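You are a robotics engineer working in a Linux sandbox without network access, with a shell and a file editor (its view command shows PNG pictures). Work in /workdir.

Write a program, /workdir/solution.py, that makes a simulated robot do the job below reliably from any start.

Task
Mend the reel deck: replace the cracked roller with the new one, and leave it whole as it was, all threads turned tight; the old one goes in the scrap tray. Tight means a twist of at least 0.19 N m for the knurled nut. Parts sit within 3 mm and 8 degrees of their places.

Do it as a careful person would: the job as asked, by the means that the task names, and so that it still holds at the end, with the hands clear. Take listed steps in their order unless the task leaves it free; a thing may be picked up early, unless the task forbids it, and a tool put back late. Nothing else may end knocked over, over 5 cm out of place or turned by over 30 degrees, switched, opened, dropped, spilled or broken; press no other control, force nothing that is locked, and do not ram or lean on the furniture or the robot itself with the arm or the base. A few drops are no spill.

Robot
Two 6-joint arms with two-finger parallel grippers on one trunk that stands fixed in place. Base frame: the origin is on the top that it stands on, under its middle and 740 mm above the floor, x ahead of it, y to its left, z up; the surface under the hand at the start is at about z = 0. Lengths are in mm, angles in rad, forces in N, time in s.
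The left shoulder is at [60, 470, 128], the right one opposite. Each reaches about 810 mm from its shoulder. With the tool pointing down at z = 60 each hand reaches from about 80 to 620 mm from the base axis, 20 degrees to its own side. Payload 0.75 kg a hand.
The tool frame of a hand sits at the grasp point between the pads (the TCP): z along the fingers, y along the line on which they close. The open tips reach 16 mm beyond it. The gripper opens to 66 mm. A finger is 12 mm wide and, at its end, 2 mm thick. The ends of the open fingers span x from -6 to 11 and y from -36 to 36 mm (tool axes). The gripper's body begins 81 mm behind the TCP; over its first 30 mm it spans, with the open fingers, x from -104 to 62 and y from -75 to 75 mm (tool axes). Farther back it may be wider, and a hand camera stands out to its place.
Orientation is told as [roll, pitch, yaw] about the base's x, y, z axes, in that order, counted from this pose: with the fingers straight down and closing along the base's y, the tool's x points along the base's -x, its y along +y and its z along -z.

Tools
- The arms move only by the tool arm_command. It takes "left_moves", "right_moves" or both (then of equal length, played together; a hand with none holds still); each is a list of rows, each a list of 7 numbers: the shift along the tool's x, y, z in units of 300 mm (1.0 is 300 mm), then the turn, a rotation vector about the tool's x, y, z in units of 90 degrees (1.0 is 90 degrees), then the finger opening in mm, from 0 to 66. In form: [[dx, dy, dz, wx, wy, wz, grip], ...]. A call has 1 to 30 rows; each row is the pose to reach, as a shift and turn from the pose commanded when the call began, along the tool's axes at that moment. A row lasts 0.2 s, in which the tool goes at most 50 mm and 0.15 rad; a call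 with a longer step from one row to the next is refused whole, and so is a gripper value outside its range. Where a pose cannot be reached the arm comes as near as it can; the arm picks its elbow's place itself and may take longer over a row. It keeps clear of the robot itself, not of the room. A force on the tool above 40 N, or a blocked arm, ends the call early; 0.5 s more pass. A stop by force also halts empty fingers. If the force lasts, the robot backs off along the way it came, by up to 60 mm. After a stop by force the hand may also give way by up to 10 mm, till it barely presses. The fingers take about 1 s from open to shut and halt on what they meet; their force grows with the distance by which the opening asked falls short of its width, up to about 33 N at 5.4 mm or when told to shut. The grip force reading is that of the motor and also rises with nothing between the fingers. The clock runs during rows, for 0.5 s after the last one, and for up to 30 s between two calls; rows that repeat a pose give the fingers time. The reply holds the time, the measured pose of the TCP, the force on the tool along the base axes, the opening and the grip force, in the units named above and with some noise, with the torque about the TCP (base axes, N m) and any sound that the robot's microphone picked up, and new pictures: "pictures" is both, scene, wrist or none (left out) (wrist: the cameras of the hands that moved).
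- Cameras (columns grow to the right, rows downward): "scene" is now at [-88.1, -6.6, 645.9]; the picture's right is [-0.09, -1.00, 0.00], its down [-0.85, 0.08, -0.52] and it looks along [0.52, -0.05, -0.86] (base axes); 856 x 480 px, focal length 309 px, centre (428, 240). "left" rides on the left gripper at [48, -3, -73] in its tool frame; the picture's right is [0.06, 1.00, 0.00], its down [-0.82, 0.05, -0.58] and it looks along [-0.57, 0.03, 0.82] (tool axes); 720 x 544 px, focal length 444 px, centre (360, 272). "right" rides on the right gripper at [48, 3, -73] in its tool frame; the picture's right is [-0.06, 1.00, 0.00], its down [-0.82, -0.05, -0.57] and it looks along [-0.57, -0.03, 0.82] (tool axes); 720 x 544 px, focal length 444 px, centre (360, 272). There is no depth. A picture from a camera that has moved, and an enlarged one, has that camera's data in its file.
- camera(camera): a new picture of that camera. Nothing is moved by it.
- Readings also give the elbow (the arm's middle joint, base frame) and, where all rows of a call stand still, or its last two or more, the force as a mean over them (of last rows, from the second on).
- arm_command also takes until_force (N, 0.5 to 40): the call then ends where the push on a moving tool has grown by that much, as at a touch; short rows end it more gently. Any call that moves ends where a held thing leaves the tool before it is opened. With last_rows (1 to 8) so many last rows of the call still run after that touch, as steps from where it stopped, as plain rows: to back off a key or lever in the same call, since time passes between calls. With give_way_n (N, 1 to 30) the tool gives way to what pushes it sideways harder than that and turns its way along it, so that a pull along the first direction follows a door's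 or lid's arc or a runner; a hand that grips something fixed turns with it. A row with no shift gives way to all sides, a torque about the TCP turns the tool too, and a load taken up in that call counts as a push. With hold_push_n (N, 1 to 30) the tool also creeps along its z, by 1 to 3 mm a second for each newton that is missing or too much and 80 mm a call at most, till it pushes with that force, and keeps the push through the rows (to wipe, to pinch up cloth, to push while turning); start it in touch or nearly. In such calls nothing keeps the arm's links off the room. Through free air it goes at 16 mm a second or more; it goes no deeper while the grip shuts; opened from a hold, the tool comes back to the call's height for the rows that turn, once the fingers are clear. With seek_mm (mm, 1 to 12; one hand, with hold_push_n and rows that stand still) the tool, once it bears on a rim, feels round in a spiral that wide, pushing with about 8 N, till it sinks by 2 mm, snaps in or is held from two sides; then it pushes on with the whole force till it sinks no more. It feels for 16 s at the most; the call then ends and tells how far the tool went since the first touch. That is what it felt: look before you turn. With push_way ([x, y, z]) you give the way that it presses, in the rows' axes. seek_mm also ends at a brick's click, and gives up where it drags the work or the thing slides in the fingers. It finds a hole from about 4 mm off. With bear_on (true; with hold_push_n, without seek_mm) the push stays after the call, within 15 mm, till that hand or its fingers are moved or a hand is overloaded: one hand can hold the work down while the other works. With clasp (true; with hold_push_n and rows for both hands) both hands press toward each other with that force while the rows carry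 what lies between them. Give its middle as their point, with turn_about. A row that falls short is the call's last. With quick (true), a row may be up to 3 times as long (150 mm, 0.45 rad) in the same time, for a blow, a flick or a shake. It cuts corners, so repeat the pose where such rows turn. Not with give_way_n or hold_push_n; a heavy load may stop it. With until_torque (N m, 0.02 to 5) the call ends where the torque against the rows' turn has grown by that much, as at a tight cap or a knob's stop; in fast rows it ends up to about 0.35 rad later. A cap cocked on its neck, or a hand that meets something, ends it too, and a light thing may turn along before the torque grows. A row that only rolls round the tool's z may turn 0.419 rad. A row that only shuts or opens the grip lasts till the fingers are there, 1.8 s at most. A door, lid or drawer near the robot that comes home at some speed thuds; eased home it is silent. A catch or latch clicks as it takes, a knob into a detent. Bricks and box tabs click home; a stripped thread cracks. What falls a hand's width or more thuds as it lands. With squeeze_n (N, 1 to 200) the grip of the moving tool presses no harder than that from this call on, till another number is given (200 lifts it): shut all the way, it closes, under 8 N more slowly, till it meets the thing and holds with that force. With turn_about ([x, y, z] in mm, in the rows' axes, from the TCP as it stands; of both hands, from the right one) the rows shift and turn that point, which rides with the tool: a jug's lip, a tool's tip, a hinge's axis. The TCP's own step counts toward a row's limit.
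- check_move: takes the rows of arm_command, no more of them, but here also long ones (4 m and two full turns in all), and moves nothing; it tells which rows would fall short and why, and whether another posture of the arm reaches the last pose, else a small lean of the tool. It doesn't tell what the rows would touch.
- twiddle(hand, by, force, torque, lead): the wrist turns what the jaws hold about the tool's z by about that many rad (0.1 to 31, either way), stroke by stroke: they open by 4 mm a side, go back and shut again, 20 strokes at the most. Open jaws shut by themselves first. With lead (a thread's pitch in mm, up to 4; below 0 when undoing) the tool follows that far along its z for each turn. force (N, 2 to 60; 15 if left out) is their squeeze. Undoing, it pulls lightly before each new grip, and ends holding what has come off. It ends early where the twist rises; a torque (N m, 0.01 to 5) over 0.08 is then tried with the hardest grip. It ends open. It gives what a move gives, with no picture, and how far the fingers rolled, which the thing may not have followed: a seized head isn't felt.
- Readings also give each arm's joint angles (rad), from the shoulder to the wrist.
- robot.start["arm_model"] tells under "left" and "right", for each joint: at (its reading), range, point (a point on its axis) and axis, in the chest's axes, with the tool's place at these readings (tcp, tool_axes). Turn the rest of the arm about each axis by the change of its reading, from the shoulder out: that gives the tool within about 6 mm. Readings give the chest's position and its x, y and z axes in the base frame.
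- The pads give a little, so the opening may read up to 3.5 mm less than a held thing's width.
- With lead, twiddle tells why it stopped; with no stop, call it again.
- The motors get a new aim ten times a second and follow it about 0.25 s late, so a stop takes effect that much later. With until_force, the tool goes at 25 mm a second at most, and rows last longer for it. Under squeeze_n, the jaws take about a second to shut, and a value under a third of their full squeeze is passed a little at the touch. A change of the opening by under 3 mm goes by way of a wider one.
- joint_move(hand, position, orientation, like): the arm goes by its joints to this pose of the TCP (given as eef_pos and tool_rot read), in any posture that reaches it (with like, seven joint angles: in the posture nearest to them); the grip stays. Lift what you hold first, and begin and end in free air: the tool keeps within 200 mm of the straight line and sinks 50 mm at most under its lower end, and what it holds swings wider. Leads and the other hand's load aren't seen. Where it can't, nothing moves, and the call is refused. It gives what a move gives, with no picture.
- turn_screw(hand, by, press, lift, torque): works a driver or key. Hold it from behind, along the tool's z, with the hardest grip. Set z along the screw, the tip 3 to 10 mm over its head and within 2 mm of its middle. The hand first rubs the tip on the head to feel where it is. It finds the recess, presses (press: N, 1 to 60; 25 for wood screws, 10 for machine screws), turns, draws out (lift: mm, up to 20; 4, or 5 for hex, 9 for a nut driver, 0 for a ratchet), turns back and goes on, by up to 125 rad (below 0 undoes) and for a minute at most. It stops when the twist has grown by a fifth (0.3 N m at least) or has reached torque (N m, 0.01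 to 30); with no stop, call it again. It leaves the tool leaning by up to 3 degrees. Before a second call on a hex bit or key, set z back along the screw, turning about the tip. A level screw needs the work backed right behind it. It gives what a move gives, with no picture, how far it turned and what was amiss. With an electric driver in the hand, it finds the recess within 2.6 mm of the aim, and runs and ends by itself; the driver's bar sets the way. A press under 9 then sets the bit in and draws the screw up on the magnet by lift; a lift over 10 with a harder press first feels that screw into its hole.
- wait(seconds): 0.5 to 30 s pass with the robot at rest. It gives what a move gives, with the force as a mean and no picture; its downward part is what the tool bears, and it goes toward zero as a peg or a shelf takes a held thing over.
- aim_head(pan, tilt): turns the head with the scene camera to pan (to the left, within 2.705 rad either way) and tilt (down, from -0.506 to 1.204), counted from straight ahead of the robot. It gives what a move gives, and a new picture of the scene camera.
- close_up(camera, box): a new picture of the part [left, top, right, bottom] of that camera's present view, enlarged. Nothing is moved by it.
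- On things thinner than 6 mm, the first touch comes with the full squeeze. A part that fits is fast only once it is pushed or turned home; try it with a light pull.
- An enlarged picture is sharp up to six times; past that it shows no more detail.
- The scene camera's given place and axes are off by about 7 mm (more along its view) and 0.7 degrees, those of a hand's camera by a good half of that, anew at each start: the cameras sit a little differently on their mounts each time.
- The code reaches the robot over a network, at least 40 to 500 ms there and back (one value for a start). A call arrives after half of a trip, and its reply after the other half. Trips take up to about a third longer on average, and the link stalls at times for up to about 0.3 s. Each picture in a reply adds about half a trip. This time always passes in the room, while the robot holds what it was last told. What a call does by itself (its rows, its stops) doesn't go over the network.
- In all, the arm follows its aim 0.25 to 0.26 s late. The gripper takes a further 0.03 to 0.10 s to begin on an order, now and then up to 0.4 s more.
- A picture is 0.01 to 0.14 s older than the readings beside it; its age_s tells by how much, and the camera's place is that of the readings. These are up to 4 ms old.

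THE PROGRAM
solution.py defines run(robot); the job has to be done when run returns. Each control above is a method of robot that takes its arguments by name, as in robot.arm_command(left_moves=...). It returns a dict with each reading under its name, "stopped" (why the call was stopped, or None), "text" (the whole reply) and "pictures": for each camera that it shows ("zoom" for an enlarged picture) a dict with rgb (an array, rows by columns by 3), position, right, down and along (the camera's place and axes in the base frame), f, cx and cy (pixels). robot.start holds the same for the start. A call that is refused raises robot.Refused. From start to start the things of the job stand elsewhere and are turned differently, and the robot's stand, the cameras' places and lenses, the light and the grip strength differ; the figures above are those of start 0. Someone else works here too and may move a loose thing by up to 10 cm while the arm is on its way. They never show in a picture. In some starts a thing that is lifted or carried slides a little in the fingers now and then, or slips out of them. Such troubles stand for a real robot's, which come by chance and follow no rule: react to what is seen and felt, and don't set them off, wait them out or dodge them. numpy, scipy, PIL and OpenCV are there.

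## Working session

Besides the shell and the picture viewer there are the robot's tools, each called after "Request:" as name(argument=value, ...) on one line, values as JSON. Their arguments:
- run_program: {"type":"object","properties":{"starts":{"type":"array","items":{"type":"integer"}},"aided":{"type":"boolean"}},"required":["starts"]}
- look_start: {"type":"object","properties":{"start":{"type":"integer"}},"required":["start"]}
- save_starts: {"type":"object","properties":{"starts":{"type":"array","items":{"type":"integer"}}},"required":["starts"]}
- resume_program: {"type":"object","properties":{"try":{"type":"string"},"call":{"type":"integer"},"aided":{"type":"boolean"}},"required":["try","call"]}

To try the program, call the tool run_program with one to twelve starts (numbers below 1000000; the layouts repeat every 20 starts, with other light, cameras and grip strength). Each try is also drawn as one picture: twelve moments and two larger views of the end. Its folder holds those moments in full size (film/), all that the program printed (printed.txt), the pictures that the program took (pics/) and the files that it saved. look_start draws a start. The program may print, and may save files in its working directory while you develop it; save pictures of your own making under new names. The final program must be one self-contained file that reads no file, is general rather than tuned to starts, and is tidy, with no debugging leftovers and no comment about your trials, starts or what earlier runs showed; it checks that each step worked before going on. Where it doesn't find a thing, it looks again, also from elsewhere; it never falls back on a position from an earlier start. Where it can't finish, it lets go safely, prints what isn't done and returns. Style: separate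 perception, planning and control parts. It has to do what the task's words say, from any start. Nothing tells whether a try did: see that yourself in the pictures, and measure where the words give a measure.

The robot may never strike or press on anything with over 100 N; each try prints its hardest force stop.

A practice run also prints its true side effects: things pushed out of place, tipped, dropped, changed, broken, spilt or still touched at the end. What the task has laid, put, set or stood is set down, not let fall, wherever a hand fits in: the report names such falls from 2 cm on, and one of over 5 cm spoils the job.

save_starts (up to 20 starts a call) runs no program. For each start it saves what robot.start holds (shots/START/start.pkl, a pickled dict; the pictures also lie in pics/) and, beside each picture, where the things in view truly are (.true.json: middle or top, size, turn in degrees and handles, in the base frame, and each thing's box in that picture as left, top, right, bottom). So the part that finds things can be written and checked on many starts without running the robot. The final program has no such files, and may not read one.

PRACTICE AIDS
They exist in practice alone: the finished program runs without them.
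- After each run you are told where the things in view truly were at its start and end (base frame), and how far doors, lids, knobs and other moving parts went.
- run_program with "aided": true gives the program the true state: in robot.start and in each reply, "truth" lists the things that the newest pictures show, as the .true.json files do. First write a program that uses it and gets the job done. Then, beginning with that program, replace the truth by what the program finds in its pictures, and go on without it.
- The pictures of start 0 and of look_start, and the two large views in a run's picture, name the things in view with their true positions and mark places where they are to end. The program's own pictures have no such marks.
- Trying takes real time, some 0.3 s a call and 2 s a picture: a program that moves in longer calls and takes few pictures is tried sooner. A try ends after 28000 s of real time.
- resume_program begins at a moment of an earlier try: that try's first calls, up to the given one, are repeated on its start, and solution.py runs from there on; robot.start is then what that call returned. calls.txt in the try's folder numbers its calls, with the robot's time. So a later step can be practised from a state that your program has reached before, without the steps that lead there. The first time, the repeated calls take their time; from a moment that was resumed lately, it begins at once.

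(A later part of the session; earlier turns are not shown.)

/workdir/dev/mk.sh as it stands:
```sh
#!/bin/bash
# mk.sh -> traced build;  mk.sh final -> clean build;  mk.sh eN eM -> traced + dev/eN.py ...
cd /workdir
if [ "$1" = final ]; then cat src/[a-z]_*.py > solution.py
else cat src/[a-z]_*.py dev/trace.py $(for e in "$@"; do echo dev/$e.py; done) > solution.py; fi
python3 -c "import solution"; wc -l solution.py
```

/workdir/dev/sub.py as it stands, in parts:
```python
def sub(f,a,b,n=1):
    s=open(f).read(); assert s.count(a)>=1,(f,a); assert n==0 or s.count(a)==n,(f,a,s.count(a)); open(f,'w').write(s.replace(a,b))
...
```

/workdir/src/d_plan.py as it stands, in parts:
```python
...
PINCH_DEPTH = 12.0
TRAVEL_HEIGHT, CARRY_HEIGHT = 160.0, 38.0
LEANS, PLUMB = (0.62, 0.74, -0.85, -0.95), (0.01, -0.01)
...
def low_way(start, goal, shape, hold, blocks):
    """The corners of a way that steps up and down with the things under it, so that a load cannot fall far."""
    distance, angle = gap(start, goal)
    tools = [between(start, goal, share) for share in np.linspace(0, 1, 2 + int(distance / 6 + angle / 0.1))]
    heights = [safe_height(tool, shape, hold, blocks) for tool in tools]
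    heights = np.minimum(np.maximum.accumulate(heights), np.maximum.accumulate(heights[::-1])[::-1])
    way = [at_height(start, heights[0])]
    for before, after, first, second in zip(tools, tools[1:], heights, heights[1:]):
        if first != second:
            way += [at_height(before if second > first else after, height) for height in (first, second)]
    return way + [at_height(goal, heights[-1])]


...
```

```bash
cd /workdir && cat src/e_hand.py src/f_job.py
```

```text
# ----------------------------------------------------------------- control

class Link:
    """The robot, with its newest readings."""

    def __init__(self, robot):
        self.robot = robot
        self.readings = robot.start

    def call(self, name, **arguments):
        try:
            reply = getattr(self.robot, name)(**arguments)
        except self.robot.Refused as refusal:
            raise Trouble(f"{name} was refused: {refusal}") from refusal
        if "left_eef_pos" in reply:
            self.readings = reply
        return reply


class Hand:
    """One arm. Takes true poses, and makes up for its reading error and its joints' friction."""

    SHOULDER_GIVE = 0.0076

    def __init__(self, link, side):
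        self.link, self.side = link, side
        self.opening, self.load, self.doubt = 66.0, None, 15.0
        self.mount = inverse(self.told()) @ View(link.readings["pictures"][side]).told
        self.error_shift, self.error_turn = np.zeros(3), np.eye(3)
        self.rest_rising = np.array([-2.0, 10.0, 0.0, -3.0, -3.0, -4.0]) / 1000
        self.rest_falling = np.array([2.0, 38.0, 8.0, 3.0, 3.0, 4.0]) / 1000
        self.lose_aim()

    def reading(self, name):
        return self.link.readings[f"{self.side}_{name}"]

    def told(self):
        return pose(self.reading("eef_pos"), Rotation.from_euler("xyz", self.reading("tool_rot")).as_matrix() @ TOOL_DOWN)

    def heading(self, tool):
        offset = tool[:3, 3] - shoulder(self.side)
        return turn("z", np.arctan2(offset[1], offset[0]))

    def error_at(self, tool):
        heading = self.heading(tool)
        return heading @ self.error_turn @ heading.T

    def true(self):
        told = self.told()
        return pose(told[:3, 3] + self.error_shift, self.error_at(told) @ told[:3, :3])

    def as_told(self, tool):
        return pose(tool[:3, 3] - self.error_shift, self.error_at(tool).T @ tool[:3, :3])

    def correct(self, tool):
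        """Take this as the true pose that goes with the present readings."""
        told = self.told()
        heading = self.heading(told)
        self.error_shift = tool[:3, 3] - told[:3, 3]
        self.error_turn = heading.T @ tool[:3, :3] @ told[:3, :3].T @ heading

    def reaches(self, tool):
        return reachable(self.side, self.as_told(tool))

    def lose_aim(self):
        """The robot has changed the commanded pose itself: estimate it from the motors' torque."""
        told = self.told()
        lever = (told[:3, 3] - WRIST * told[:3, 2] - shoulder(self.side)) / 1000
        torque = np.cross(lever, self.reading("ft_force")) @ self.heading(told)[:, 1]
        lag = (self.rest_rising + self.rest_falling) / 2
        lag[1] += self.SHOULDER_GIVE * (torque - 0.5)
        self.aim, self.aim_known = joint_angles(self.side, told) - lag, False

    def renew_aim(self):
        """In free air, command the estimated aim outright, so that it is known again."""
        if not self.aim_known:
            aim = tool_pose(self.side, self.aim)
            self.link.call("joint_move", hand=self.side, position=aim[:3, 3].tolist(),
                           orientation=Rotation.from_matrix(aim[:3, :3] @ TOOL_DOWN).as_euler("xyz").tolist(),
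                           like=list(self.reading("joint angles")))
            self.aim_known = True

    def send(self, aims, **options):
        start = inverse(tool_pose(self.side, self.aim))
        steps = [start @ tool_pose(self.side, aim) for aim in aims]
        rows = [[*(s[:3, 3] / 300).tolist(), *(to_rotvec(s[:3, :3]) / (np.pi / 2)).tolist(), float(self.opening)]
                for s in steps]
        reply = self.link.call("arm_command", **{f"{self.side}_moves": rows}, **options)
        self.aim = aims[-1]
        if reply["stopped"] or "out of reach" in reply["text"] or "hold_push_n" in options:
            self.lose_aim()
        self.check_load()
        return reply

    def check_load(self):
        if self.load and self.reading("gripper_width") < self.load.shape.waist - 7:
            part, self.load = self.load, None
            part.place, part.lost = self.true() @ part.hold, True
            raise Trouble(f"the {part.name} slipped out of the fingers")

    def path(self, goal, step):
        """Joint angles along a straight line. The last joint takes the way that stays within its range."""
        ends = [joint_angles(self.side, p) for p in (self.told(), goal)]
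        bare = [tool_pose(self.side, q * (1, 1, 1, 1, 1, 0)) for q in ends]
        distance, angle = gap(*bare)
        count = int(np.ceil(max(distance / step, (angle + abs(ends[1][5] - ends[0][5])) / 0.11, 1)))
        path = []
        for share in np.linspace(0, 1, count + 1):
            q = joint_angles(self.side, between(*bare, share))
            path.append(np.r_[q[:5], ends[0][5] + share * (ends[1][5] - ends[0][5])])
        return path

    def move(self, target, step=22.0, free=True, **options):
        """Go straight to a true pose. Only a move through free air teaches about friction."""
        q, *path = self.path(self.as_told(target), step)
        aim, way, aims = self.aim, np.zeros(6), []
        for wanted in path:
            moves = np.abs(wanted - q) > 0.0012
            way = np.where(moves, np.sign(wanted - q), way)
            q = np.where(moves, wanted, q)
            aim = np.where(moves, q - np.where(way > 0, self.rest_rising, self.rest_falling), aim)
            aims.append(aim)
        known = self.aim_known
        for first in range(0, len(aims), 26):
            rows = aims[first:first + 26]
            reply = self.send(rows + rows[-1:], **options)
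            if reply["stopped"]:
                return reply
        if free and known and self.aim_known:
            lag = joint_angles(self.side, self.told()) - self.aim
            self.rest_rising += 0.5 * (way > 0) * np.clip(lag - self.rest_rising, -0.012, 0.012)
            self.rest_falling += 0.5 * (way < 0) * np.clip(lag - self.rest_falling, -0.012, 0.012)
        return reply

    def glide(self, target, step=22.0):
        self.renew_aim()
        if self.move(target, step)["stopped"]:
            raise Trouble(f"the {self.side} hand met something on its way")

    def settle(self, target, across=0.8, height=1.5):
        """Move through free air, and correct until the readings agree. The joints stick, so the bar sinks."""
        for leeway in (1, 1, 1.1, 1.25, 1.5, 1.8, 2.2, 3, 5):
            self.glide(target)
            miss = np.abs(self.true() - target)[:3, 3] / leeway
            if np.hypot(*miss[:2]) < across and miss[2] < height and gap(self.true(), target)[1] < 0.015 * leeway:
                return
        raise Trouble(f"the {self.side} hand does not get to its place")

    def travel(self, target):
        """Go up, across and down to a pose in free air."""
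        here = self.true()
        if np.linalg.norm((target - here)[:2, 3]) > 30 or gap(here, target)[1] > 0.5:
            if here[2, 3] < TRAVEL_HEIGHT - 10:
                self.glide(at_height(here, TRAVEL_HEIGHT))
            if target[2, 3] < TRAVEL_HEIGHT - 10:
                self.glide(at_height(target, TRAVEL_HEIGHT))
            self.doubt = max(self.doubt, 3.0)
        self.settle(target, 3, 3)

    def pull(self):
        """Rise in small steps. Tell whether the load comes along, or holds the hand back."""
        start = self.true()
        for height in (8, 12, 16, 20):
            self.move(raised(start, height), step=3, free=False)
            if self.true()[2, 3] > start[2, 3] + 6.5:
                return True
            if self.reading("ft_force")[2] < -18:
                break
        return False

    def grip(self, opening, **options):
        self.opening = opening
        return self.send([self.aim], **options)

    def roll(self, angle, step=0.4, **options):
        """Turn the last joint alone; positive is clockwise seen from above."""
        count = max(1, int(np.ceil(abs(angle) / step)))
        change = np.array([0, 0, 0, 0, 0, SIDE[self.side] * angle / count])
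        return self.send([self.aim + change * k for k in (*range(1, count + 1), count)], **options)

    def wrist(self):
        """The last joint's angle, counted as in roll."""
        return SIDE[self.side] * self.reading("joint angles")[-1]

    def wrist_for(self, place):
        """The last joint's angle when pointing down with this level pose's yaw."""
        return SIDE[self.side] * joint_angles(self.side, self.as_told(place @ pose(axes=TOOL_DOWN)))[5]

    def twist(self, angle):
        """Roll a little, and tell the torque against it."""
        self.roll(angle)
        return self.reading("moment")[2]

    def picture(self):
        return self.link.call("camera", camera=self.side)["pictures"][self.side]

    def view(self):
        view = View(self.picture(), self.true() @ self.mount)
        hide_fingers(view, self.true(), self.reading("gripper_width"))
        return view


class Part:
    """A loose part: where it was last seen, and its pose in the fingers while it is held."""

    def __init__(self, name, shape):
        self.name, self.shape = name, shape
        self.place, self.hold, self.lost = pose(), None, True

    def middle(self):
        return apply(self.place, (0, 0, self.shape.size[2] / 2))

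    def blocks(self):
        if self.shape is COVER:
            return [(self.place, COVER_PLATE), (self.place, COVER_RIDGE)]
        return [(pose(self.middle() - (0, 0, self.shape.size[2] / 2)), self.shape.size)]


class Workplace:
    """The two hands, and what they and the scene camera have seen of the things."""

    def __init__(self, robot):
        self.link = Link(robot)
        self.hands = {side: Hand(self.link, side) for side in SIDE}
        self.nuts = {side: Part(f"{side} nut", NUT) for side in SIDE}
        self.cover = Part("cover", COVER)
        self.old, self.new = Part("cracked roller", OLD_ROLLER), Part("new roller", NEW_ROLLER)
        self.parts = [*self.nuts.values(), self.cover, self.old, self.new]
        self.deck, self.tray, self.deck_moved = None, None, False
        self.scene, self.scene_error, self.cover_range = None, pose(), 1.0

    def holder(self, part):
        return next((hand for hand in self.hands.values() if hand.load is part), None)

    def on_deck(self, point, yaw=0.0):
        return self.deck @ upright(point, yaw)

    def sits_at(self, part, point, across=2.0, height=2.0):
        if part.lost or self.holder(part):
            return False
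        miss = apply(inverse(self.deck), part.place[:3, 3]) - point
        return np.hypot(*miss[:2]) < across and abs(miss[2]) < height and tilt_of(part.place) < 0.12

    def others(self, part):
        return [p for p in self.parts if p is not part and not p.lost and not self.holder(p)]

    def supports(self, part):
        """The blocks that a part may lie on."""
        if part is self.cover:
            return [(self.deck, (*DECK_SIZE[:2], COVER_SEAT[2]))]
        return [(self.deck, DECK_SIZE)] + [(p.place, COVER_PLATE) for p in self.others(part) if p is self.cover]

    def blocks(self, but):
        """What a hand must keep clear of when it goes for a part."""
        found = ROBOT_BLOCKS + [(self.on_deck((*at, 0)), size) for at, size in DECK_BLOCKS]
        if self.tray is not None and not over(self.tray, TRAY_SIZE, but.place[:3, 3]):
            found.append((self.tray, TRAY_SIZE))
        return found + [block for part in self.others(but) for block in part.blocks()]

    def rest(self, hand, x=280.0):
        target = pointing_down((x, -350 * SIDE[hand.side], 230), viewing_yaw(hand.side))
        if gap(hand.true(), target)[0] > 40:
            hand.travel(target)

    def use(self, side):
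        """A hand to work with; the other makes room."""
        self.rest(self.hands[other(side)])
        return self.hands[side]

    def nearer_side(self, place):
        return "left" if place[1, 3] > 0 else "right"

    def calibrate(self, hand):
        told = hand.mount
        for picture in (self.link.robot.start["pictures"][hand.side], None, None):
            if picture is None:
                hand.travel(raised(hand.true(), 30))
            fit = find_mount(picture or hand.picture(), told, hand.reading("gripper_width"))
            if fit.good(40, 0.6):
                hand.mount = fit.place
                return
        raise Trouble(f"the {hand.side} camera does not show its fingers")

    def aim_head(self):
        eye = View(self.link.robot.start["pictures"]["scene"]).told[:3, 3]
        reply = self.link.call("aim_head", pan=0.0, tilt=float(np.arctan2(eye[2], 260 - eye[0])))
        self.scene = View(reply["pictures"]["scene"])

    def overview(self, points=((40, -520, 0), (40, 520, 0), (560, 0, 0))):
        """An enlarged picture from the scene camera that holds these points."""
        pixels = self.scene.project(apply(inverse(self.scene_error), points))
        box = np.r_[pixels.min(0) - 20, pixels.max(0) + 20].clip(0, self.scene.light.shape[::-1] * 2)
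        view = View(self.link.call("close_up", camera="scene", box=box.astype(int).tolist())["pictures"]["zoom"])
        view.camera = self.scene_error @ view.told
        return view

    def overviews(self):
        """Pictures of the whole bench, with the hands out of the way in different places."""
        for x in (280.0, 430.0, 130.0):
            for hand in self.hands.values():
                self.rest(hand, x)
            yield self.overview()

    def find_deck(self, view):
        """Find the deck and set the scene camera by it. The parts that sit on the deck go along."""
        closed = self.deck is None or self.sits_at(self.cover, COVER_SEAT)
        guesses = rough_decks(view) if closed else []
        if self.deck is not None:
            guesses += [shifted(self.deck, (*shift, 0)) for shift in grid((60, 60), (60, 60))]
        for guess in guesses:
            fit = fit_deck(view, CLOSED_DECK if closed else DECK, guess, 10.0, guess[:3, 3])
            if fit.good(150, 0.6):
                deck = upright(view.on_plane(view.project(fit.place[:3, 3]), 0.0), yaw_of(fit.place))
                self.scene_error = deck @ inverse(fit.place) @ self.scene_error
                view.camera = self.scene_error @ view.told
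                for part in self.parts:
                    if self.deck is not None and over(self.deck, DECK_SIZE, part.place[:3, 3]):
                        part.place = deck @ inverse(self.deck) @ part.place
                self.deck = deck
                return True
        return False

    def find_tray(self, view):
        trays = patches(view, is_red, TRAY_SIZE, 0.0)
        if trays:
            self.tray = trays[0]
        return bool(trays)

    def survey(self):
        if not any(self.find_deck(view) and self.find_tray(view) for view in self.overviews()):
            raise Trouble("the deck and the scrap tray were not found")
        for hand in self.hands.values():
            hand.doubt = max(hand.doubt, 4.0)

    def take_bearings(self, hand, view):
        """Correct a hand's pose by the deck, unless too little of the deck is in the picture."""
        outline = CLOSED_DECK if self.sits_at(self.cover, COVER_SEAT) else DECK
        for doubt in (hand.doubt, 15.0):
            fit = fit_deck(view, outline, self.deck, doubt, hand.true()[:3, 3])
            if doubt < 5 and fit.shown < 28:
                return
            if fit.good(*((36, 0.6) if doubt > 5 else (20, 0.5))):
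                hand.correct(self.deck @ inverse(fit.place) @ hand.true())
                hand.doubt, view.camera = 0.8, hand.true() @ hand.mount
                return
        raise DeckMoved(f"the {hand.side} camera does not show the deck where it was")

    def watch_cover(self, guess):
        """The pose of the cover over the deck, from the scene camera. The cover hides the deck from the hand's own."""
        view = self.overview(apply(self.deck, grid((1, 1), (1, 1), (0, 1)) * (100, 115, 0) + (0, 0, PLATE)))
        deck = fit_deck(view, DECK, self.deck, 4.0, self.deck[:3, 3])
        if not deck.good(100, 0.4):
            raise DeckMoved("the scene camera does not show the deck where it was")
        view = view.within(deck.place)
        fit = fit_cover(view, inverse(self.deck) @ guess)
        if not fit.good(35, 0.4):
            raise Trouble("the scene camera does not show the cover")
        ray = fit.place[:3, 3] - view.camera[:3, 3]
        return self.deck @ shifted(fit.place, (self.cover_range - 1) * ray)

    def gauge_cover(self):
        """The cover on its seat tells how far off its range comes out in this light."""
        eye = (self.scene_error @ self.scene.told)[2, 3]
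        self.cover_range *= (eye - COVER_SEAT[2]) / (eye - self.watch_cover(self.on_deck(COVER_SEAT))[2, 3])

    def look(self, hand):
        """A picture from a hand. It tells how the load sits and, over the deck, where the hand truly is."""
        view, part = hand.view(), hand.load
        if part:
            fit = fit_held(view.within(hand.true()), part.shape, part.hold)
            if not fit.good(20, 0.45):
                raise Trouble(f"the {part.name} is not seen in the fingers")
            part.hold = fit.place
            view.hide(*part.shape.solids(hand.true() @ part.hold, 1.5))
        if part is self.cover and over(self.deck, DECK_SIZE, hand.true()[:3, 3]):
            hand.correct(self.watch_cover(hand.true() @ part.hold) @ inverse(part.hold))
        elif over(self.deck, DECK_SIZE, hand.true()[:3, 3]):
            self.take_bearings(hand, view)
        if part:
            part.place = hand.true() @ part.hold
        return view

    def find_bearings(self, hand):
        """Learn a hand's reading error from a wide view of the deck."""
        if hand.doubt > 5:
            hand.travel(self.on_deck(STUDS[hand.side] + (-25, 0, 95), viewing_yaw(hand.side)) @ pose(axes=TOOL_DOWN))
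            self.look(hand)

    def is_borne(self, part, place):
        """Whether a part in this pose rests on something, and neither floats nor lies within it."""
        hull = np.vstack(part.shape.solids(place))
        supports = self.supports(part)
        highest = max([0.0] + [top_of(block) for block in supports if over(*block, hull.mean(0), 12)])
        return level_under(hull.mean(0), supports) - 14 < hull[:, 2].min() < highest + 24

    def behind_cover(self, view, part, place):
        """The view without what the cover hides of a part that lies lower than its top."""
        if self.cover in self.others(part) and apply(place, (0, 0, part.shape.size[2] / 2))[2] < self.cover.place[2, 3] + 8:
            hidden = view.silhouette(*COVER.solids(self.cover.place, 1.0)) & colour_mask(view, is_teal, place[:3, 3])
            view.hidden = view.hidden | cv2.dilate(hidden, np.ones((7, 7)))
        return view

    def sight(self, hand, part, span, fallen=False):
        """Look for a part near its believed place; tell whether it is there."""
        view = self.behind_cover(self.look(hand), part, part.place)
        fit = (fit_anyhow if fallen else fit_resting)(view, part.shape, part.place, span)
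        part.lost = not (fit.good(25, 0.55) and has_colour(view, part.shape, fit.place) and self.is_borne(part, fit.place))
        if not part.lost:
            part.place = fit.place
        return not part.lost

    def hover(self, hand, part):
        """Look at a part from above; tell whether it is there."""
        self.find_bearings(hand)
        spot = upright(part.middle() - (0, 0, part.shape.size[2] / 2), yaw_of(part.place))
        for height in (55, 35):
            best = best_pose(hand, grasps(part.shape, raised(spot, height)), hand.opening, self.blocks(part), approach=0)
            if best:
                hand.travel(best[0] @ inverse(best[1]))
                return self.sight(hand, part, 20, fallen=True)
        return False

    def close_views(self, around):
        for shift in ((0, 0), (-60, 130), (-60, -130), (-150, 0)):
            above = pointing_down(np.r_[around[:2, 3] + shift, 220.0])
            hand = self.use(self.nearer_side(above))
            above = above @ upright((0, 0, 0), -viewing_yaw(hand.side))
            if hand.reaches(above) and above[0, 3] > 140:
                hand.travel(above)
                yield hand.view()

    def candidates(self, part, view):
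        """Where the picture shows something like the part, the best match first."""
        taken = [p.middle() for p in self.others(part) if p.shape.is_round and part.shape.is_round]
        guesses = [guess for guess in rough_places(view, part.shape, self.supports(part))
                   if all(np.linalg.norm(guess[:2, 3] - middle[:2]) > 20 for middle in taken)]
        fits = []
        for guess in sorted(guesses, key=lambda g: gap(g, part.place)[0])[:8]:
            if abs(wrapped(yaw_of(guess) - yaw_of(part.place))) > np.pi / 2:
                guess = guess @ upright((0, 0, 0), np.pi)
            close = self.behind_cover(self.overview(np.vstack(part.shape.solids(guess))), part, guess)
            fits.append((fit_anyhow(close, part.shape, guess, 12).quality, guess))
        return [guess for _, guess in sorted(fits, key=lambda f: -f[0])]

    def search(self, part):
        """Look for a part anew, and check it from close by. Tell whether it was found."""
        last = part.place
        for view in itertools.chain(self.overviews(), self.close_views(last)):
            for guess in self.candidates(part, view)[:2]:
                part.place = guess
                if self.hover(self.use(self.nearer_side(guess)), part):
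                    return True
            part.place = last
        return False
```

```bash
cd /workdir && cat src/g_mend.py; cat dev/trace.py; cat dev/res.py
```

```text
class Mender(Workplace):
    """The steps of the job. Each may be begun again after a trouble."""

    STROKE = 2.6
    TWIST = 0.245

    def __init__(self, robot):
        super().__init__(robot)
        self.undone = dict.fromkeys(SIDE, 0.0)
        self.first_heights = {}

    def tool_for(self, part, place):
        return place @ inverse(part.hold)

    def grasp_for(self, hand, part, leans=LEANS):
        return best_pose(hand, grasps(part.shape, part.place, leans), part.shape.waist + 14, self.blocks(part))

    def open_for(self, hand, part):
        if hand.opening != part.shape.waist + 14:
            hand.grip(part.shape.waist + 14)

    def pick(self, hand, part):
        """Take a part and lift it a little. Tell whether it came."""
        self.open_for(hand, part)
        if not self.hover(hand, part):
            raise Trouble(f"the {part.name} is not where it was seen")
        choice = self.grasp_for(hand, part) or self.grasp_for(hand, part, PLUMB)
        if choice is None:
            raise Trouble(f"the {hand.side} hand cannot get at the {part.name}")
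        part.place, part.hold = choice
        for _ in range(3):
            tool = self.tool_for(part, part.place)
            hand.travel(backed(tool, 26 + 10 * lean_of(tool)))
            if not self.sight(hand, part, 8 + 10 * lean_of(tool)):
                raise Trouble(f"the {part.name} is not where it was seen")
            if gap(self.tool_for(part, part.place), tool)[0] < 5:
                break
        hand.settle(self.tool_for(part, part.place), 1.0, 1.5)
        hand.grip(0, squeeze_n=200)
        if abs(hand.reading("gripper_width") - part.shape.waist) > 4:
            raise Trouble(f"the fingers missed the {part.name}")
        hand.load, start = part, hand.true()
        if not hand.pull():
            hand.move(start, step=3, free=False)
            self.let_go(hand)
            return False
        height = safe_height(start, part.shape, part.hold, self.blocks(part))
        hand.move(at_height(start, min(height, start[2, 3] + 40)), step=4, free=False)
        self.look(hand)
        return True

    def let_go(self, hand):
        part, hand.load = hand.load, None
        self.open_for(hand, part)
        hand.renew_aim()
        hand.glide(backed(hand.true(), 40), step=8)

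    def take(self, hand, part):
        """Get a part into a hand, upright in its fingers, wherever and however it lies."""
        for _ in range(14):
            holder = self.holder(part)
            if holder is hand and is_upright(part.hold):
                return
            if holder:
                self.put_aside(holder, part, also=hand)
                continue
            if part.lost and not self.search(part):
                raise Trouble(f"the {part.name} was not found")
            hands = hand, self.hands[other(hand.side)]
            picker = next((h for leans in (LEANS, PLUMB) for h in hands if self.grasp_for(h, part, leans)), None)
            if picker is None:
                part.lost = True
                raise Trouble(f"neither hand can get at the {part.name}")
            if not self.pick(self.use(picker.side), part):
                raise Trouble(f"the {part.name} does not come away")
        raise Trouble(f"the {part.name} could not be brought into the {hand.side} hand")

    def carry(self, hand, part, place):
        """Bring a held part to a pose in free air, gently and low unless the hand leans."""
        start, goal = hand.true(), self.tool_for(part, place)
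        if max(lean_of(start), lean_of(goal)) < 0.3 and np.linalg.norm((goal - start)[:2, 3]) > 20:
            for corner in low_way(start, goal, part.shape, part.hold, self.blocks(part)):
                if gap(corner, hand.true())[0] > 3:
                    hand.glide(corner, step=14)
            hand.doubt = max(hand.doubt, 3.0)
        hand.travel(goal)

    def set_down(self, hand, part, place):
        self.carry(hand, part, raised(place, 16))
        self.look(hand)
        hand.settle(self.tool_for(part, raised(place, 8)), 2, 1.5)
        hand.move(self.tool_for(part, raised(place, -2.5)), step=3, free=False)
        part.place = place
        self.let_go(hand)
        self.sight(hand, part, 10, fallen=True)

    def put_aside(self, hand, part, also=None):
        """Set a held part on a free spot, which a second hand may have to reach too."""
        also = also or hand
        near = (150, 0) if also is not hand else (130, -SIDE[hand.side] * (240 if part.shape is NUT else 120))
        spots = [(spot, 20) for spot in free_spots(*bare_bench(self.overview()), part.shape, near, self.deck[:3, :3])[:300]
                 if spot[0, 3] > 70 and also.reaches(pointing_down(spot[:3, 3] + (0, 0, 100)))]
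        if part is self.nuts[hand.side] and is_upright(part.hold) and over(self.deck, DECK_SIZE, part.middle()):
            spots.insert(0, (self.on_deck(NUT_STANDS[hand.side]), 3))
        for resting, (spot, margin) in itertools.product(rests(part.shape, part.hold), spots):
            choices = [(turned @ resting, part.hold) for turned in spun(part.shape, spot)]
            choice = best_pose(hand, choices, part.shape.waist + 14, self.blocks(part), margin)
            if choice:
                return self.set_down(hand, part, choice[0])
        raise Trouble(f"there is no free spot for the {part.name}")

    def insert(self, hand, part, seat, entry):
        """Lower a held part over its pins, which it meets `entry` mm above its seat."""
        self.find_bearings(hand)
        self.carry(hand, part, raised(seat, entry + 20))
        self.look(hand)
        for attempt in range(4):
            over_pins = raised(seat, entry + 4)
            hand.settle(self.tool_for(part, raised(over_pins, 8)), 1.0, 2.0)
            for _ in range(3):
                self.look(hand)
                if np.linalg.norm((part.place - over_pins)[:2, 3]) < 0.6 and part.place[2, 3] < over_pins[2, 3] + 2:
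                    break
                hand.settle(self.tool_for(part, over_pins), 0.4, 1.2)
            hand.move(self.tool_for(part, raised(seat, entry - 6.5)), step=2, free=False)
            self.look(hand)
            if part.place[2, 3] < seat[2, 3] + entry - 3 and tilt_of(part.place) < 0.06:
                hand.move(self.tool_for(part, raised(seat, -3)), step=2, free=False)
                part.place = seat
                self.let_go(hand)
                return self.sight(hand, part, 6)
        raise Trouble(f"the {part.name} does not go over its pins")

    def on_stud(self, side):
        return self.sits_at(self.nuts[side], STUDS[side] + (0, 0, THREAD / 2), 2.5, THREAD)

    def over_nut(self, hand, wrist, above=0.0):
        """Set the wrist, and centre the open fingers on the stud at the nut's height."""
        hand.renew_aim()
        hand.roll(wrist - hand.wrist())
        yaw = yaw_of(inverse(self.deck) @ hand.true())
        hand.settle(self.on_deck(STUDS[hand.side] + (0, 0, self.undone[hand.side] + above), yaw) @ inverse(hold_for(NUT)))

    def nut_height(self, hand):
        """See how much higher the nut between the open fingers stands than it did at first."""
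        nut = self.nuts[hand.side]
        self.over_nut(hand, hand.wrist_for(self.on_deck(STUDS[hand.side], viewing_yaw(hand.side))), 8.0)
        if not self.sight(hand, nut, 6) or not self.on_stud(hand.side):
            raise Trouble(f"the {nut.name} is not on its stud")
        return nut.place[2, 3] - self.first_heights.setdefault(hand.side, nut.place[2, 3])

    def stroke(self, hand, way, **options):
        """Turn the nut by one swing of the wrist, down (1) or up (-1). Tell whether it went freely."""
        nut = self.nuts[hand.side]
        self.over_nut(hand, -way * self.STROKE, -1.0)
        hand.grip(0, squeeze_n=22)
        if abs(hand.reading("gripper_width") - NUT.waist) > 4:
            raise Trouble(f"the fingers missed the {nut.name}")
        start = hand.wrist()
        stopped = hand.roll(way * self.STROKE - start, **options)["stopped"]
        self.undone[hand.side] = np.clip(self.undone[hand.side] - (hand.wrist() - start) * PITCH / (2 * np.pi), 0, THREAD)
        nut.place = self.on_deck(STUDS[hand.side] + (0, 0, self.undone[hand.side]))
        self.open_for(hand, nut)
        return not stopped

    def approach_nut(self, hand):
        self.open_for(hand, self.nuts[hand.side])
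        self.find_bearings(hand)
        hand.travel(self.on_deck(STUDS[hand.side] + (0, 0, 35), viewing_yaw(hand.side)) @ inverse(hold_for(NUT)))
        self.look(hand)
        return self.nut_height(hand)

    def remove_nut(self, side):
        """Get a nut off its stud and off the cover. One that falls lower is seen to once the cover is away."""
        nut = self.nuts[side]
        for _ in range(9):
            if nut.lost and not self.search(nut):
                return
            hand = self.use(side)
            if self.holder(nut):
                self.put_aside(self.holder(nut), nut)
            elif self.on_stud(side):
                self.undone[side] = np.clip(self.approach_nut(hand), 0, THREAD - PITCH)
                while self.undone[side] < THREAD:
                    self.stroke(hand, -1)
                self.nut_height(hand)
                self.pick(hand, nut)
            elif nut.middle()[2] > STUDS[side][2]:
                self.take(hand, nut)
            else:
                return
        raise Trouble(f"the {nut.name} does not come off")

    def clear_away(self, hand, part):
        """See that a part stands on the bench, or a nut on the deck's plate behind its stud."""
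        for _ in range(3):
            stands = not part.lost and not self.holder(part) and part.place[2, 3] < 15 and tilt_of(part.place) < 0.15
            if stands or (part.shape is NUT and self.sits_at(part, NUT_STANDS[hand.side], 8, 4)):
                return
            self.take(hand, part)
            self.put_aside(hand, part)
        raise Trouble(f"the {part.name} does not stay where it is put")

    def gather_nuts(self):
        for side, nut in self.nuts.items():
            self.clear_away(self.hands[side], nut)

    def remove_cover(self):
        self.clear_away(self.hands[self.nearer_side(self.deck)], self.cover)

    def tray_has_moved(self):
        tray = self.tray
        if not self.find_tray(self.overview()) and not any(map(self.find_tray, self.overviews())):
            raise Trouble("the scrap tray was not found")
        return gap(tray, self.tray)[0] > 15

    def scrap_roller(self):
        for _ in range(3):
            hand = self.hands[self.nearer_side(self.tray)]
            self.take(hand, self.old)
            for _ in range(3):
                self.carry(hand, self.old, upright(self.tray[:3, 3] + (0, 0, 45), viewing_yaw(hand.side)))
                if not self.tray_has_moved():
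                    break
            self.set_down(hand, self.old, upright(self.tray[:3, 3] + (0, 0, TRAY_FLOOR), viewing_yaw(hand.side)))
            if self.tray_has_moved():
                self.old.lost = True
            if self.is_scrapped():
                return
        raise Trouble("the cracked roller does not stay in the tray")

    def is_scrapped(self):
        return not self.old.lost and over(self.tray, TRAY_SIZE, self.old.place[:3, 3], -15) and self.old.place[2, 3] < 25

    def fit_part(self, side, part, seat, entry):
        for _ in range(3):
            hand = self.hands[side]
            self.take(hand, part)
            yaw = viewing_yaw(side) if part.shape.is_round else 0.0
            self.insert(self.use(side), part, self.on_deck(seat, yaw), entry - seat[2])
            if self.sits_at(part, seat, height=3.0):
                return
        raise Trouble(f"the {part.name} does not sit in its place")

    def fit_roller(self):
        self.fit_part("right", self.new, PIN, PIN_TOP)

    def fit_cover(self):
        self.fit_part(self.nearer_side(self.deck), self.cover, COVER_SEAT, STUD_TOP - 10)

    def fit_nut(self, side):
        hand, nut = self.use(side), self.nuts[side]
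        if not self.on_stud(side):
            self.fit_part(side, nut, STUDS[side] + (0, 0, THREAD), STUD_TOP)
        self.undone[side] = np.clip(self.approach_nut(hand), 0, THREAD)
        for _ in range(6):
            free = all(self.stroke(hand, 1, until_torque=0.1) for _ in range(3 if self.undone[side] > 4 else 6))
            height = self.nut_height(hand)
            self.undone[side] = np.clip(height, 0, THREAD)
            if not free and height < THREAD / 2:
                return self.tighten(hand)
        raise Trouble(f"the {nut.name} does not run down")

    def tighten(self, hand):
        """Turn on with the hardest grip, until the nut resists the twist from the start of a fresh grip."""
        nut, free = self.nuts[hand.side], []
        for attempt in range(6):
            self.over_nut(hand, 0.0, -1.0)
            free += [hand.twist(0.06) for _ in range(4)][1:]
            hand.grip(0, squeeze_n=200)
            twists = [hand.twist(0.06) for _ in range(5)]
            while len(twists) < 12 and np.mean(twists[-4:]) - np.mean(free) < self.TWIST:
                twists.append(hand.twist(0.06))
            self.open_for(hand, nut)
            if attempt and np.mean(twists[1:5]) - np.mean(free) > self.TWIST - 0.01 * attempt:
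                return hand.glide(raised(hand.true(), 40), step=8)
        raise Trouble(f"the {nut.name} does not get tight")

    def withdraw(self):
        """After a trouble: open empty fingers and lift both hands clear."""
        for hand in self.hands.values():
            if not hand.load and hand.opening < 30:
                hand.grip(44)
            if hand.true()[2, 3] < TRAVEL_HEIGHT - 10:
                hand.renew_aim()
                hand.move(at_height(hand.true(), TRAVEL_HEIGHT), step=8, free=False)

    def persist(self, step, *arguments, tries=5):
        for left in reversed(range(tries)):
            try:
                if self.deck_moved:
                    self.survey()
                    self.deck_moved = False
                return step(*arguments)
            except Trouble as trouble:
                if not left:
                    raise
                print(f"{trouble}; trying again")
                self.deck_moved = self.deck_moved or isinstance(trouble, DeckMoved)
                with contextlib.suppress(Trouble):
                    self.withdraw()

    def begin(self):
        for hand in self.hands.values():
            self.calibrate(hand)
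        self.aim_head()
        self.survey()
        for part, seat in ((self.cover, COVER_SEAT), (self.old, PIN), *[(self.nuts[s], STUDS[s]) for s in SIDE]):
            part.place, part.lost = self.on_deck(seat), False
        self.gauge_cover()
        for guess in self.candidates(self.new, self.overview())[:1]:
            self.new.place, self.new.lost = guess, False

    def finish(self):
        if not any(map(self.find_deck, self.overviews())):
            raise Trouble("the closed deck is not seen")

    def give_up(self):
        """Set down what is held, on a free spot or else beside the deck, and lift the hands clear."""
        for hand in self.hands.values():
            with contextlib.suppress(Trouble):
                self.withdraw()
                if hand.load:
                    self.put_aside(hand, hand.load)
            with contextlib.suppress(Trouble):
                self.rest(hand)
                if hand.load:
                    hand.move(at_height(hand.true(), 0.0), step=8, free=False, until_force=18)
                    self.let_go(hand)

    def steps(self):
        return [("find the things", self.begin),
                ("take off the left nut", self.remove_nut, "left"),
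                ("take off the right nut", self.remove_nut, "right"),
                ("take off the cover", self.remove_cover),
                ("stand the nuts up", self.gather_nuts),
                ("put the cracked roller in the scrap tray", self.scrap_roller),
                ("fit the new roller", self.fit_roller),
                ("fit the cover", self.fit_cover),
                ("fit and tighten the right nut", self.fit_nut, "right"),
                ("fit and tighten the left nut", self.fit_nut, "left"),
                ("bring the hands clear", self.finish)]


def run(robot):
    mender = Mender(robot)
    steps = mender.steps()
    for done, (name, *step) in enumerate(steps):
        try:
            mender.persist(*step)
        except Trouble as trouble:
            mender.give_up()
            print(f"Stopped: {trouble}. Not done: {', '.join(name for name, *_ in steps[done:])}.")
            return
        print(f"Done: {name}.")

# ---- development tracing
import pickle, functools, traceback, time
np.set_printoptions(linewidth=220,suppress=True,precision=2)
LOG=[]; VIEWS=[]; ST={'truth':[],'pics':0,'depth':0,'clock':0}
KNOWN=('clock','left_','right_','chest','head pan','left joints','right joints')
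import builtins
def P(*a):
    with open('trace.txt','a') as f: builtins.print(f"[{len(LOG)+ST.get('base',0)} t{ST['clock']:.0f}]"+' '*ST['depth'],*[' '.join(str(x).split()) for x in a],file=f)
def print(*a,**k):
    P('##',*a)
    if not str(a[0]).startswith('Done'): builtins.print(len(LOG),*a,**k)
_call=Link.call
def _logged(self,name,**kw):
    r=_call(self,name,**kw)
    LOG.append((len(LOG)+1,name,kw,{k:v for k,v in r.items() if k!='pictures'}))
    if r.get('pictures'): ST['pics']+=1
    if 'truth' in r: ST['truth']=r['truth']
    if 'clock' in r: ST['clock']=r['clock']
    for l in r['text'].split('\n'):
        if l and l!='taken' and not l.startswith(KNOWN) and 'f, cx and cy' not in l: P('>>',name,l[:200])
    return r
Link.call=_logged
NAMES={'left nut':'knurled nut','right nut':'knurled nut','cover':'head cover'}
def tr(w,part):
    if not ST['truth']: return ''
    dk=[t for t in ST['truth'] if t['name']=='portable reel deck']
    if dk: ST['deck']=np.array([*dk[0]['centre'][:2],0])
    c=apply(inverse(w.deck),apply(part.place,(0,0,part.shape.size[2]/2)))
    T=[t for t in ST['truth'] if t['name']==NAMES.get(part.name,part.name)]
    if not T or 'deck' not in ST: return 'T none'
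    t=min(T,key=lambda t:np.linalg.norm(t['centre']-ST['deck']-c))
    return f"| T {t['centre']} err {(c-(t['centre']-ST['deck'])).round(1)} yaw {t['yaw']} tilt {t['tilt']}"
def desc(w,part):
    return f"{part.name} at {apply(inverse(w.deck),part.place[:3,3])} tilt {np.degrees(tilt_of(part.place)):.1f} {tr(w,part)}"
def wrapm(cls,name,before=None,after=None):
    f=getattr(cls,name)
    @functools.wraps(f)
    def g(self,*a,**k):
        if before: P(name,before(self,*a,**k))
        ST['depth']+=1
        try: r=f(self,*a,**k)
        finally: ST['depth']-=1
        if after:
            m=after(r,self,*a,**k)
            if m: P(name,'->',m)
        return r
    setattr(cls,name,g)
def wrapf(name):
    f=globals()[name]
    def g(view,*a,**k):
        t=time.process_time(); r=f(view,*a,**k); ST[name]=f"{r.found}/{r.shown}"+(f" ({time.process_time()-t:.1f}s)" if time.process_time()-t>1.5 else '')
        VIEWS.append(dict(call=len(LOG),pic=ST['pics'],fn=name,camera=view.camera.copy(),hidden=np.packbits(view.hidden),args=[x if isinstance(x,(np.ndarray,float,int)) else ([n for n in ('NUT','COVER','NEW_ROLLER','OLD_ROLLER','DECK','CLOSED_DECK') if globals()[n] is x] or [None])[0] for x in a],place=r.place,found=r.found,shown=r.shown))
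        return r
    globals()[name]=g
for n in ('fit_deck','fit_held','fit_resting','fit_anyhow','fit_cover'): wrapf(n)
_look=Workplace.look
def look(self,hand):
    old=hand.true(); ST['fit_deck']=ST['fit_held']=None
    try: return _look(self,hand)
    finally:
        m=f"pic{ST['pics']} tcp {apply(inverse(self.deck),hand.true()[:3,3])} Fz {hand.reading('ft_force')[2]}"
        if ST['fit_deck']: m+=f" deck {ST['fit_deck']} d{hand.true()[:3,3]-old[:3,3]} {np.degrees(gap(old,hand.true())[1]):.2f}deg"
        if hand.load: p=hand.load; m+=f" held {ST['fit_held']} {p.hold[:3,3]} {np.degrees(p.hold[:2,2]).round(1)} w{hand.reading('gripper_width')} {desc(self,p)}"
        P('look',m)
Workplace.look=look
nm=lambda s,*a,**k:' '.join(getattr(x,'name',getattr(x,'side',x if isinstance(x,str) else '')) for x in a)
for n in ('carry','pick','take','put_aside','insert','search','let_go','tighten'): wrapm(Mender,n,nm)
wrapm(Workplace,'sight',None,lambda r,s,h,p,*a,**k:f"{r} {ST.get('fit_resting')} {ST.pop('fit_anyhow','')} {desc(s,p)}")
wrapm(Workplace,'find_deck',None,lambda r,s,v:f"{r} {ST.get('fit_deck')} {s.deck is not None and (s.deck[:3,3],np.degrees(yaw_of(s.deck)))}")
wrapm(Workplace,'find_tray',None,lambda r,s,v:f"{r} {s.tray is not None and s.tray[:3,3]}")
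wrapm(Workplace,'candidates',None,lambda r,s,p,v:str([g[:3,3].round() for g in r]))
wrapm(Mender,'set_down',lambda s,h,p,place:f"{p.name} {place[:3,3]} yaw {yaw_of(place):.2f}")
def nutyaw(s,h): return [(t['centre'],t['yaw']) for t in ST['truth'] if t['name']=='knurled nut' and 'deck' in ST and np.linalg.norm(t['centre']-ST['deck']-STUDS[h.side])<30]
wrapm(Mender,'stroke',None,lambda r,s,h,way,**k:f"{r} wrist {h.wrist():.2f} Mz {LOG[-2][3][h.side+'_moment'][2]} w {LOG[-2][3][h.side+'_gripper_width']} tcp {apply(inverse(s.deck),h.true()[:3,3])-STUDS[h.side]} {nutyaw(s,h)}")
wrapm(Hand,'twist',None,lambda r,h,a:f"{r} w {h.reading('gripper_width')} wrist {np.degrees(h.wrist()):.1f} {[t['yaw'] for t in ST['truth'] if t['name']=='knurled nut']}")
def _wc(r,s,g):
    c=Part('cover',COVER); c.place=r; d=inverse(s.deck)@r
    return f"deck {ST['fit_deck']} cover {ST['fit_cover']} range {s.cover_range:.4f} d {(r-g)[:3,3]} rot {np.degrees(to_rotvec(d[:3,:3]))} {desc(s,c)}"
wrapm(Workplace,'watch_cover',None,_wc)
wrapm(Hand,'pull',None,lambda r,h:f"{r} Fz {h.reading('ft_force')[2]}")
_run=run
def run(robot):
    ST['truth']=robot.start.get('truth',[])
    try: _run(robot)
    except Exception: traceback.print_exc(file=__import__('sys').stdout)
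    finally:
        pickle.dump(LOG,open('log.pkl','wb')); pickle.dump(VIEWS,open('views.pkl','wb'))
_persist=Mender.persist
def snapshot(m):
    return dict(call=len(LOG)+ST.get('base',0),readings={k:v for k,v in m.link.readings.items() if k!='pictures'},deck=m.deck,tray=m.tray,scene_error=m.scene_error,cover_range=m.cover_range,undone=m.undone,first=m.first_heights,
      parts=[(p.place,p.hold,p.lost) for p in m.parts],
      hands={s:{k:(v if k!='load' else (m.parts.index(v) if v else None)) for k,v in h.__dict__.items() if k!='link'} for s,h in m.hands.items()})
SNAPS=[]
def snap(self,why):
    SNAPS.append(copy.deepcopy(snapshot(self))); pickle.dump(SNAPS,open('snaps.pkl','wb')); P('snapshot',len(SNAPS),why,'call',len(LOG)+ST.get('base',0))
def persist(self,step,*a,**k):
    _persist(self,step,*a,**k); snap(self,step.__name__)
Mender.persist=persist
_withdraw=Mender.withdraw
def withdraw(self): _withdraw(self); snap(self,'trouble')
Mender.withdraw=withdraw
# res.py RUN START SNAP STEP [call] -> dev/eR.py (resume harness); prints the call to resume from
import sys,pickle,base64
run,start,k,step=map(int,sys.argv[1:5]); d=f'/workdir/runs/{run:03d}_start{start}'
S=pickle.load(open(d+'/snaps.pkl','rb'))[k-1]
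if len(sys.argv)>5: S['call']=int(sys.argv[5]); S['stale']=True; S.pop('readings',None)
if 'readings' not in S: S['readings']=[r for n,_,_,r in pickle.load(open(d+'/log.pkl','rb')) if n<=S['call'] and 'left_eef_pos' in r][-1]
open('/workdir/dev/eR.py','w').write(f'''
import base64
_S=pickle.loads(base64.b64decode({base64.b64encode(pickle.dumps(S))!r}))
ST['base']=_S['call']
_init=Mender.__init__
def _restore(m,robot):
    Hand.__init__=lambda h,link,side:None
    _init(m,robot); m.link.readings=_S['readings']
    m.deck,m.tray,m.scene_error,m.cover_range,m.undone,m.first_heights=[_S[k] for k in('deck','tray','scene_error','cover_range','undone','first')]
    for p,(a,b,c) in zip(m.parts,_S['parts']): p.place,p.hold,p.lost=a,b,c
    for s,h in m.hands.items():
        h.__dict__.update(_S['hands'][s]); h.link=m.link; h.load=None if h.load is None else m.parts[h.load]
        if _S.get('stale'): h.lose_aim()
    m.scene=View(m.link.call('camera',camera='scene')['pictures']['scene'])
    if 'fix' in globals(): fix(m)
Mender.__init__=_restore
_steps=Mender.steps
Mender.steps=lambda m:_steps(m)[{step}:globals().get('LAST',99)]
''')
print(f'{run:03d}_start{start}','call',S['call'])
```

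```bash
cd /workdir && cat dev/w1.py && cat dev/sub.py && dev/mk.sh final && python3 dev/w1.py
```

```text
__name__='x'
exec(open('/workdir/dev/lib.py').read())
class H:
    def __init__(s,side): s.side=side
    def reaches(s,t): return reachable(s.side,t)
for dk in ((370,-30),(370,20),(320,20),(320,-80),(320,-30)):
    deck=upright((*dk,0)); cov=deck@pose(COVER_SEAT)
    blocks=ROBOT_BLOCKS+[(deck@pose((*at,0)),size) for at,size in DECK_BLOCKS]
    cb=[(cov,COVER_PLATE),(cov,COVER_RIDGE)]
    for side in SIDE:
        spot=deck@pose(NUT_STANDS[side]); hold=hold_for(NUT)
        c=best_pose(H(side),[(p,hold) for p in spun(NUT,spot)],39,blocks+cb,3)
        if c is None: print(dk,side,None); continue
        tool=c[0]@inverse(hold)
        hv=[h for h in (55,35) if best_pose(H(side),grasps(NUT,raised(spot,h)),39,blocks+cb,approach=0)]
        g=best_pose(H(side),grasps(NUT,deck@pose(STUDS[side]+(0,0,6))),39,blocks+cb); st=g[0]@inverse(hold)
        way=low_way(st,raised(tool,16),NUT,hold,blocks+cb)
        print(dk,side,'yaw',round(yaw_of(tool),2),round(yaw_of(st),2),'room',clearances(tool,39,blocks+cb).min().round(1),hv,[tuple(int(x) for x in (w[:3,3]-deck[:3,3]).round()) for w in way],all(map(H(side).reaches,way)))
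def P(way): print([tuple(int(x) for x in (w[:3,3]-deck[:3,3]).round()) for w in way])
hold=hold_for(COVER,spin=np.pi/2); P(low_way(cov@inverse(hold),pose((130,-120,16))@inverse(hold),COVER,hold,blocks))
hold=hold_for(OLD_ROLLER); P(low_way(deck@pose(PIN)@inverse(hold),pose((130,80,16))@inverse(hold),OLD_ROLLER,hold,blocks))
P(low_way(pose((300,-300,11))@inverse(hold),deck@upright(PIN+(0,0,39),0.6)@inverse(hold),OLD_ROLLER,hold,blocks))
def sub(f,a,b,n=1):
    s=open(f).read(); assert s.count(a)>=1,(f,a); assert n==0 or s.count(a)==n,(f,a,s.count(a)); open(f,'w').write(s.replace(a,b))
A,B,C,D,E_,F,G=['/workdir/src/'+x+'.py' for x in('a_geom','b_vision','c_things','d_plan','e_hand','f_job','g_mend')]
T='/workdir/dev/trace.py'
1620 solution.py
(370, -30) right yaw -0.0 0.59 room 9.7 [55, 35] [(-42, -75, 140), (-12, -71, 140), (-12, -71, 132), (8, -68, 132)] True
(370, -30) left yaw -0.0 -0.59 room 9.7 [55, 35] [(-42, 75, 140), (-12, 71, 140), (-12, 71, 132), (8, 68, 132)] True
(370, 20) right yaw -0.0 0.59 room 9.7 [55, 35] [(-42, -75, 140), (-12, -71, 140), (-12, -71, 132), (8, -68, 132)] True
(370, 20) left yaw -0.0 -0.59 room 9.7 [55, 35] [(-42, 75, 140), (-12, 71, 140), (-12, 71, 132), (8, 68, 132)] True
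(320, 20) right yaw -0.0 0.59 room 9.7 [55, 35] [(-42, -75, 140), (-12, -71, 140), (-12, -71, 132), (8, -68, 132)] True
(320, 20) left yaw -0.0 -0.59 room 9.7 [55, 35] [(-42, 75, 140), (-12, 71, 140), (-12, 71, 132), (8, 68, 132)] True
(320, -80) right yaw -0.0 0.59 room 9.7 [55, 35] [(-42, -75, 140), (-12, -71, 140), (-12, -71, 132), (8, -68, 132)] True
(320, -80) left yaw -0.0 -0.59 room 9.7 [55, 35] [(-42, 75, 140), (-12, 71, 140), (-12, 71, 132), (8, 68, 132)] True
(320, -30) right yaw -0.0 0.59 room 9.7 [55, 35] [(-42, -75, 140), (-12, -71, 140), (-12, -71, 132), (8, -68, 132)] True
(320, -30) left yaw -0.0 -0.59 room 9.7 [55, 35] [(-42, 75, 140), (-12, 71, 140), (-12, 71, 132), (8, 68, 132)] True
[(-42, 0, 160), (-95, -32, 160), (-95, -32, 144), (-99, -35, 144), (-99, -35, 124), (-157, -70, 124), (-157, -70, 116), (-166, -75, 116), (-166, -75, 72), (-190, -90, 72)]
[(-42, -25, 120), (-72, 2, 120), (-72, 2, 100), (-131, 56, 100), (-131, 56, 96), (-143, 68, 96), (-143, 68, 60), (-190, 110, 60)]
[(-20, -270, 60), (-28, -177, 60), (-28, -177, 68), (-29, -172, 68), (-29, -172, 76), (-29, -167, 76), (-29, -167, 96), (-31, -148, 96), (-31, -148, 108), (-34, -118, 108), (-34, -118, 116), (-34, -113, 116), (-34, -113, 124), (-35, -108, 124), (-35, -108, 136), (-41, -40, 136), (-41, -40, 124), (-41, -35, 124), (-41, -35, 120), (-42, -25, 120)]
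```

```bash
cd /workdir && python3 - <<'E'
exec(open('dev/sub.py').read())
sub(D,"""    heights = np.minimum(np.maximum.accumulate(heights), np.maximum.accumulate(heights[::-1])[::-1])
""","""    heights = np.minimum(np.maximum.accumulate(heights), np.maximum.accumulate(heights[::-1])[::-1])
    heights += (heights.max() - heights) % STAIR
""")
sub(D,"TRAVEL_HEIGHT, CARRY_HEIGHT = 160.0, 38.0","TRAVEL_HEIGHT, CARRY_HEIGHT, STAIR = 160.0, 38.0, 20.0")
E
dev/mk.sh final && python3 dev/w1.py | tail -5; dev/mk.sh; rm -rf backup/src_017; cp -r src backup/src_017
```

```text
1621 solution.py
(320, -30) right yaw -0.0 0.59 room 9.7 [55, 35] [(-42, -75, 140), (8, -68, 140)] True
(320, -30) left yaw -0.0 -0.59 room 9.7 [55, 35] [(-42, 75, 140), (8, 68, 140)] True
[(-42, 0, 160), (-99, -35, 160), (-99, -35, 140), (-157, -70, 140), (-157, -70, 120), (-166, -75, 120), (-166, -75, 80), (-190, -90, 80)]
[(-42, -25, 120), (-72, 2, 120), (-72, 2, 100), (-143, 68, 100), (-143, 68, 60), (-190, 110, 60)]
[(-20, -270, 76), (-29, -167, 76), (-29, -167, 96), (-31, -148, 96), (-31, -148, 116), (-34, -113, 116), (-34, -113, 136), (-42, -25, 136)]
1723 solution.py
```

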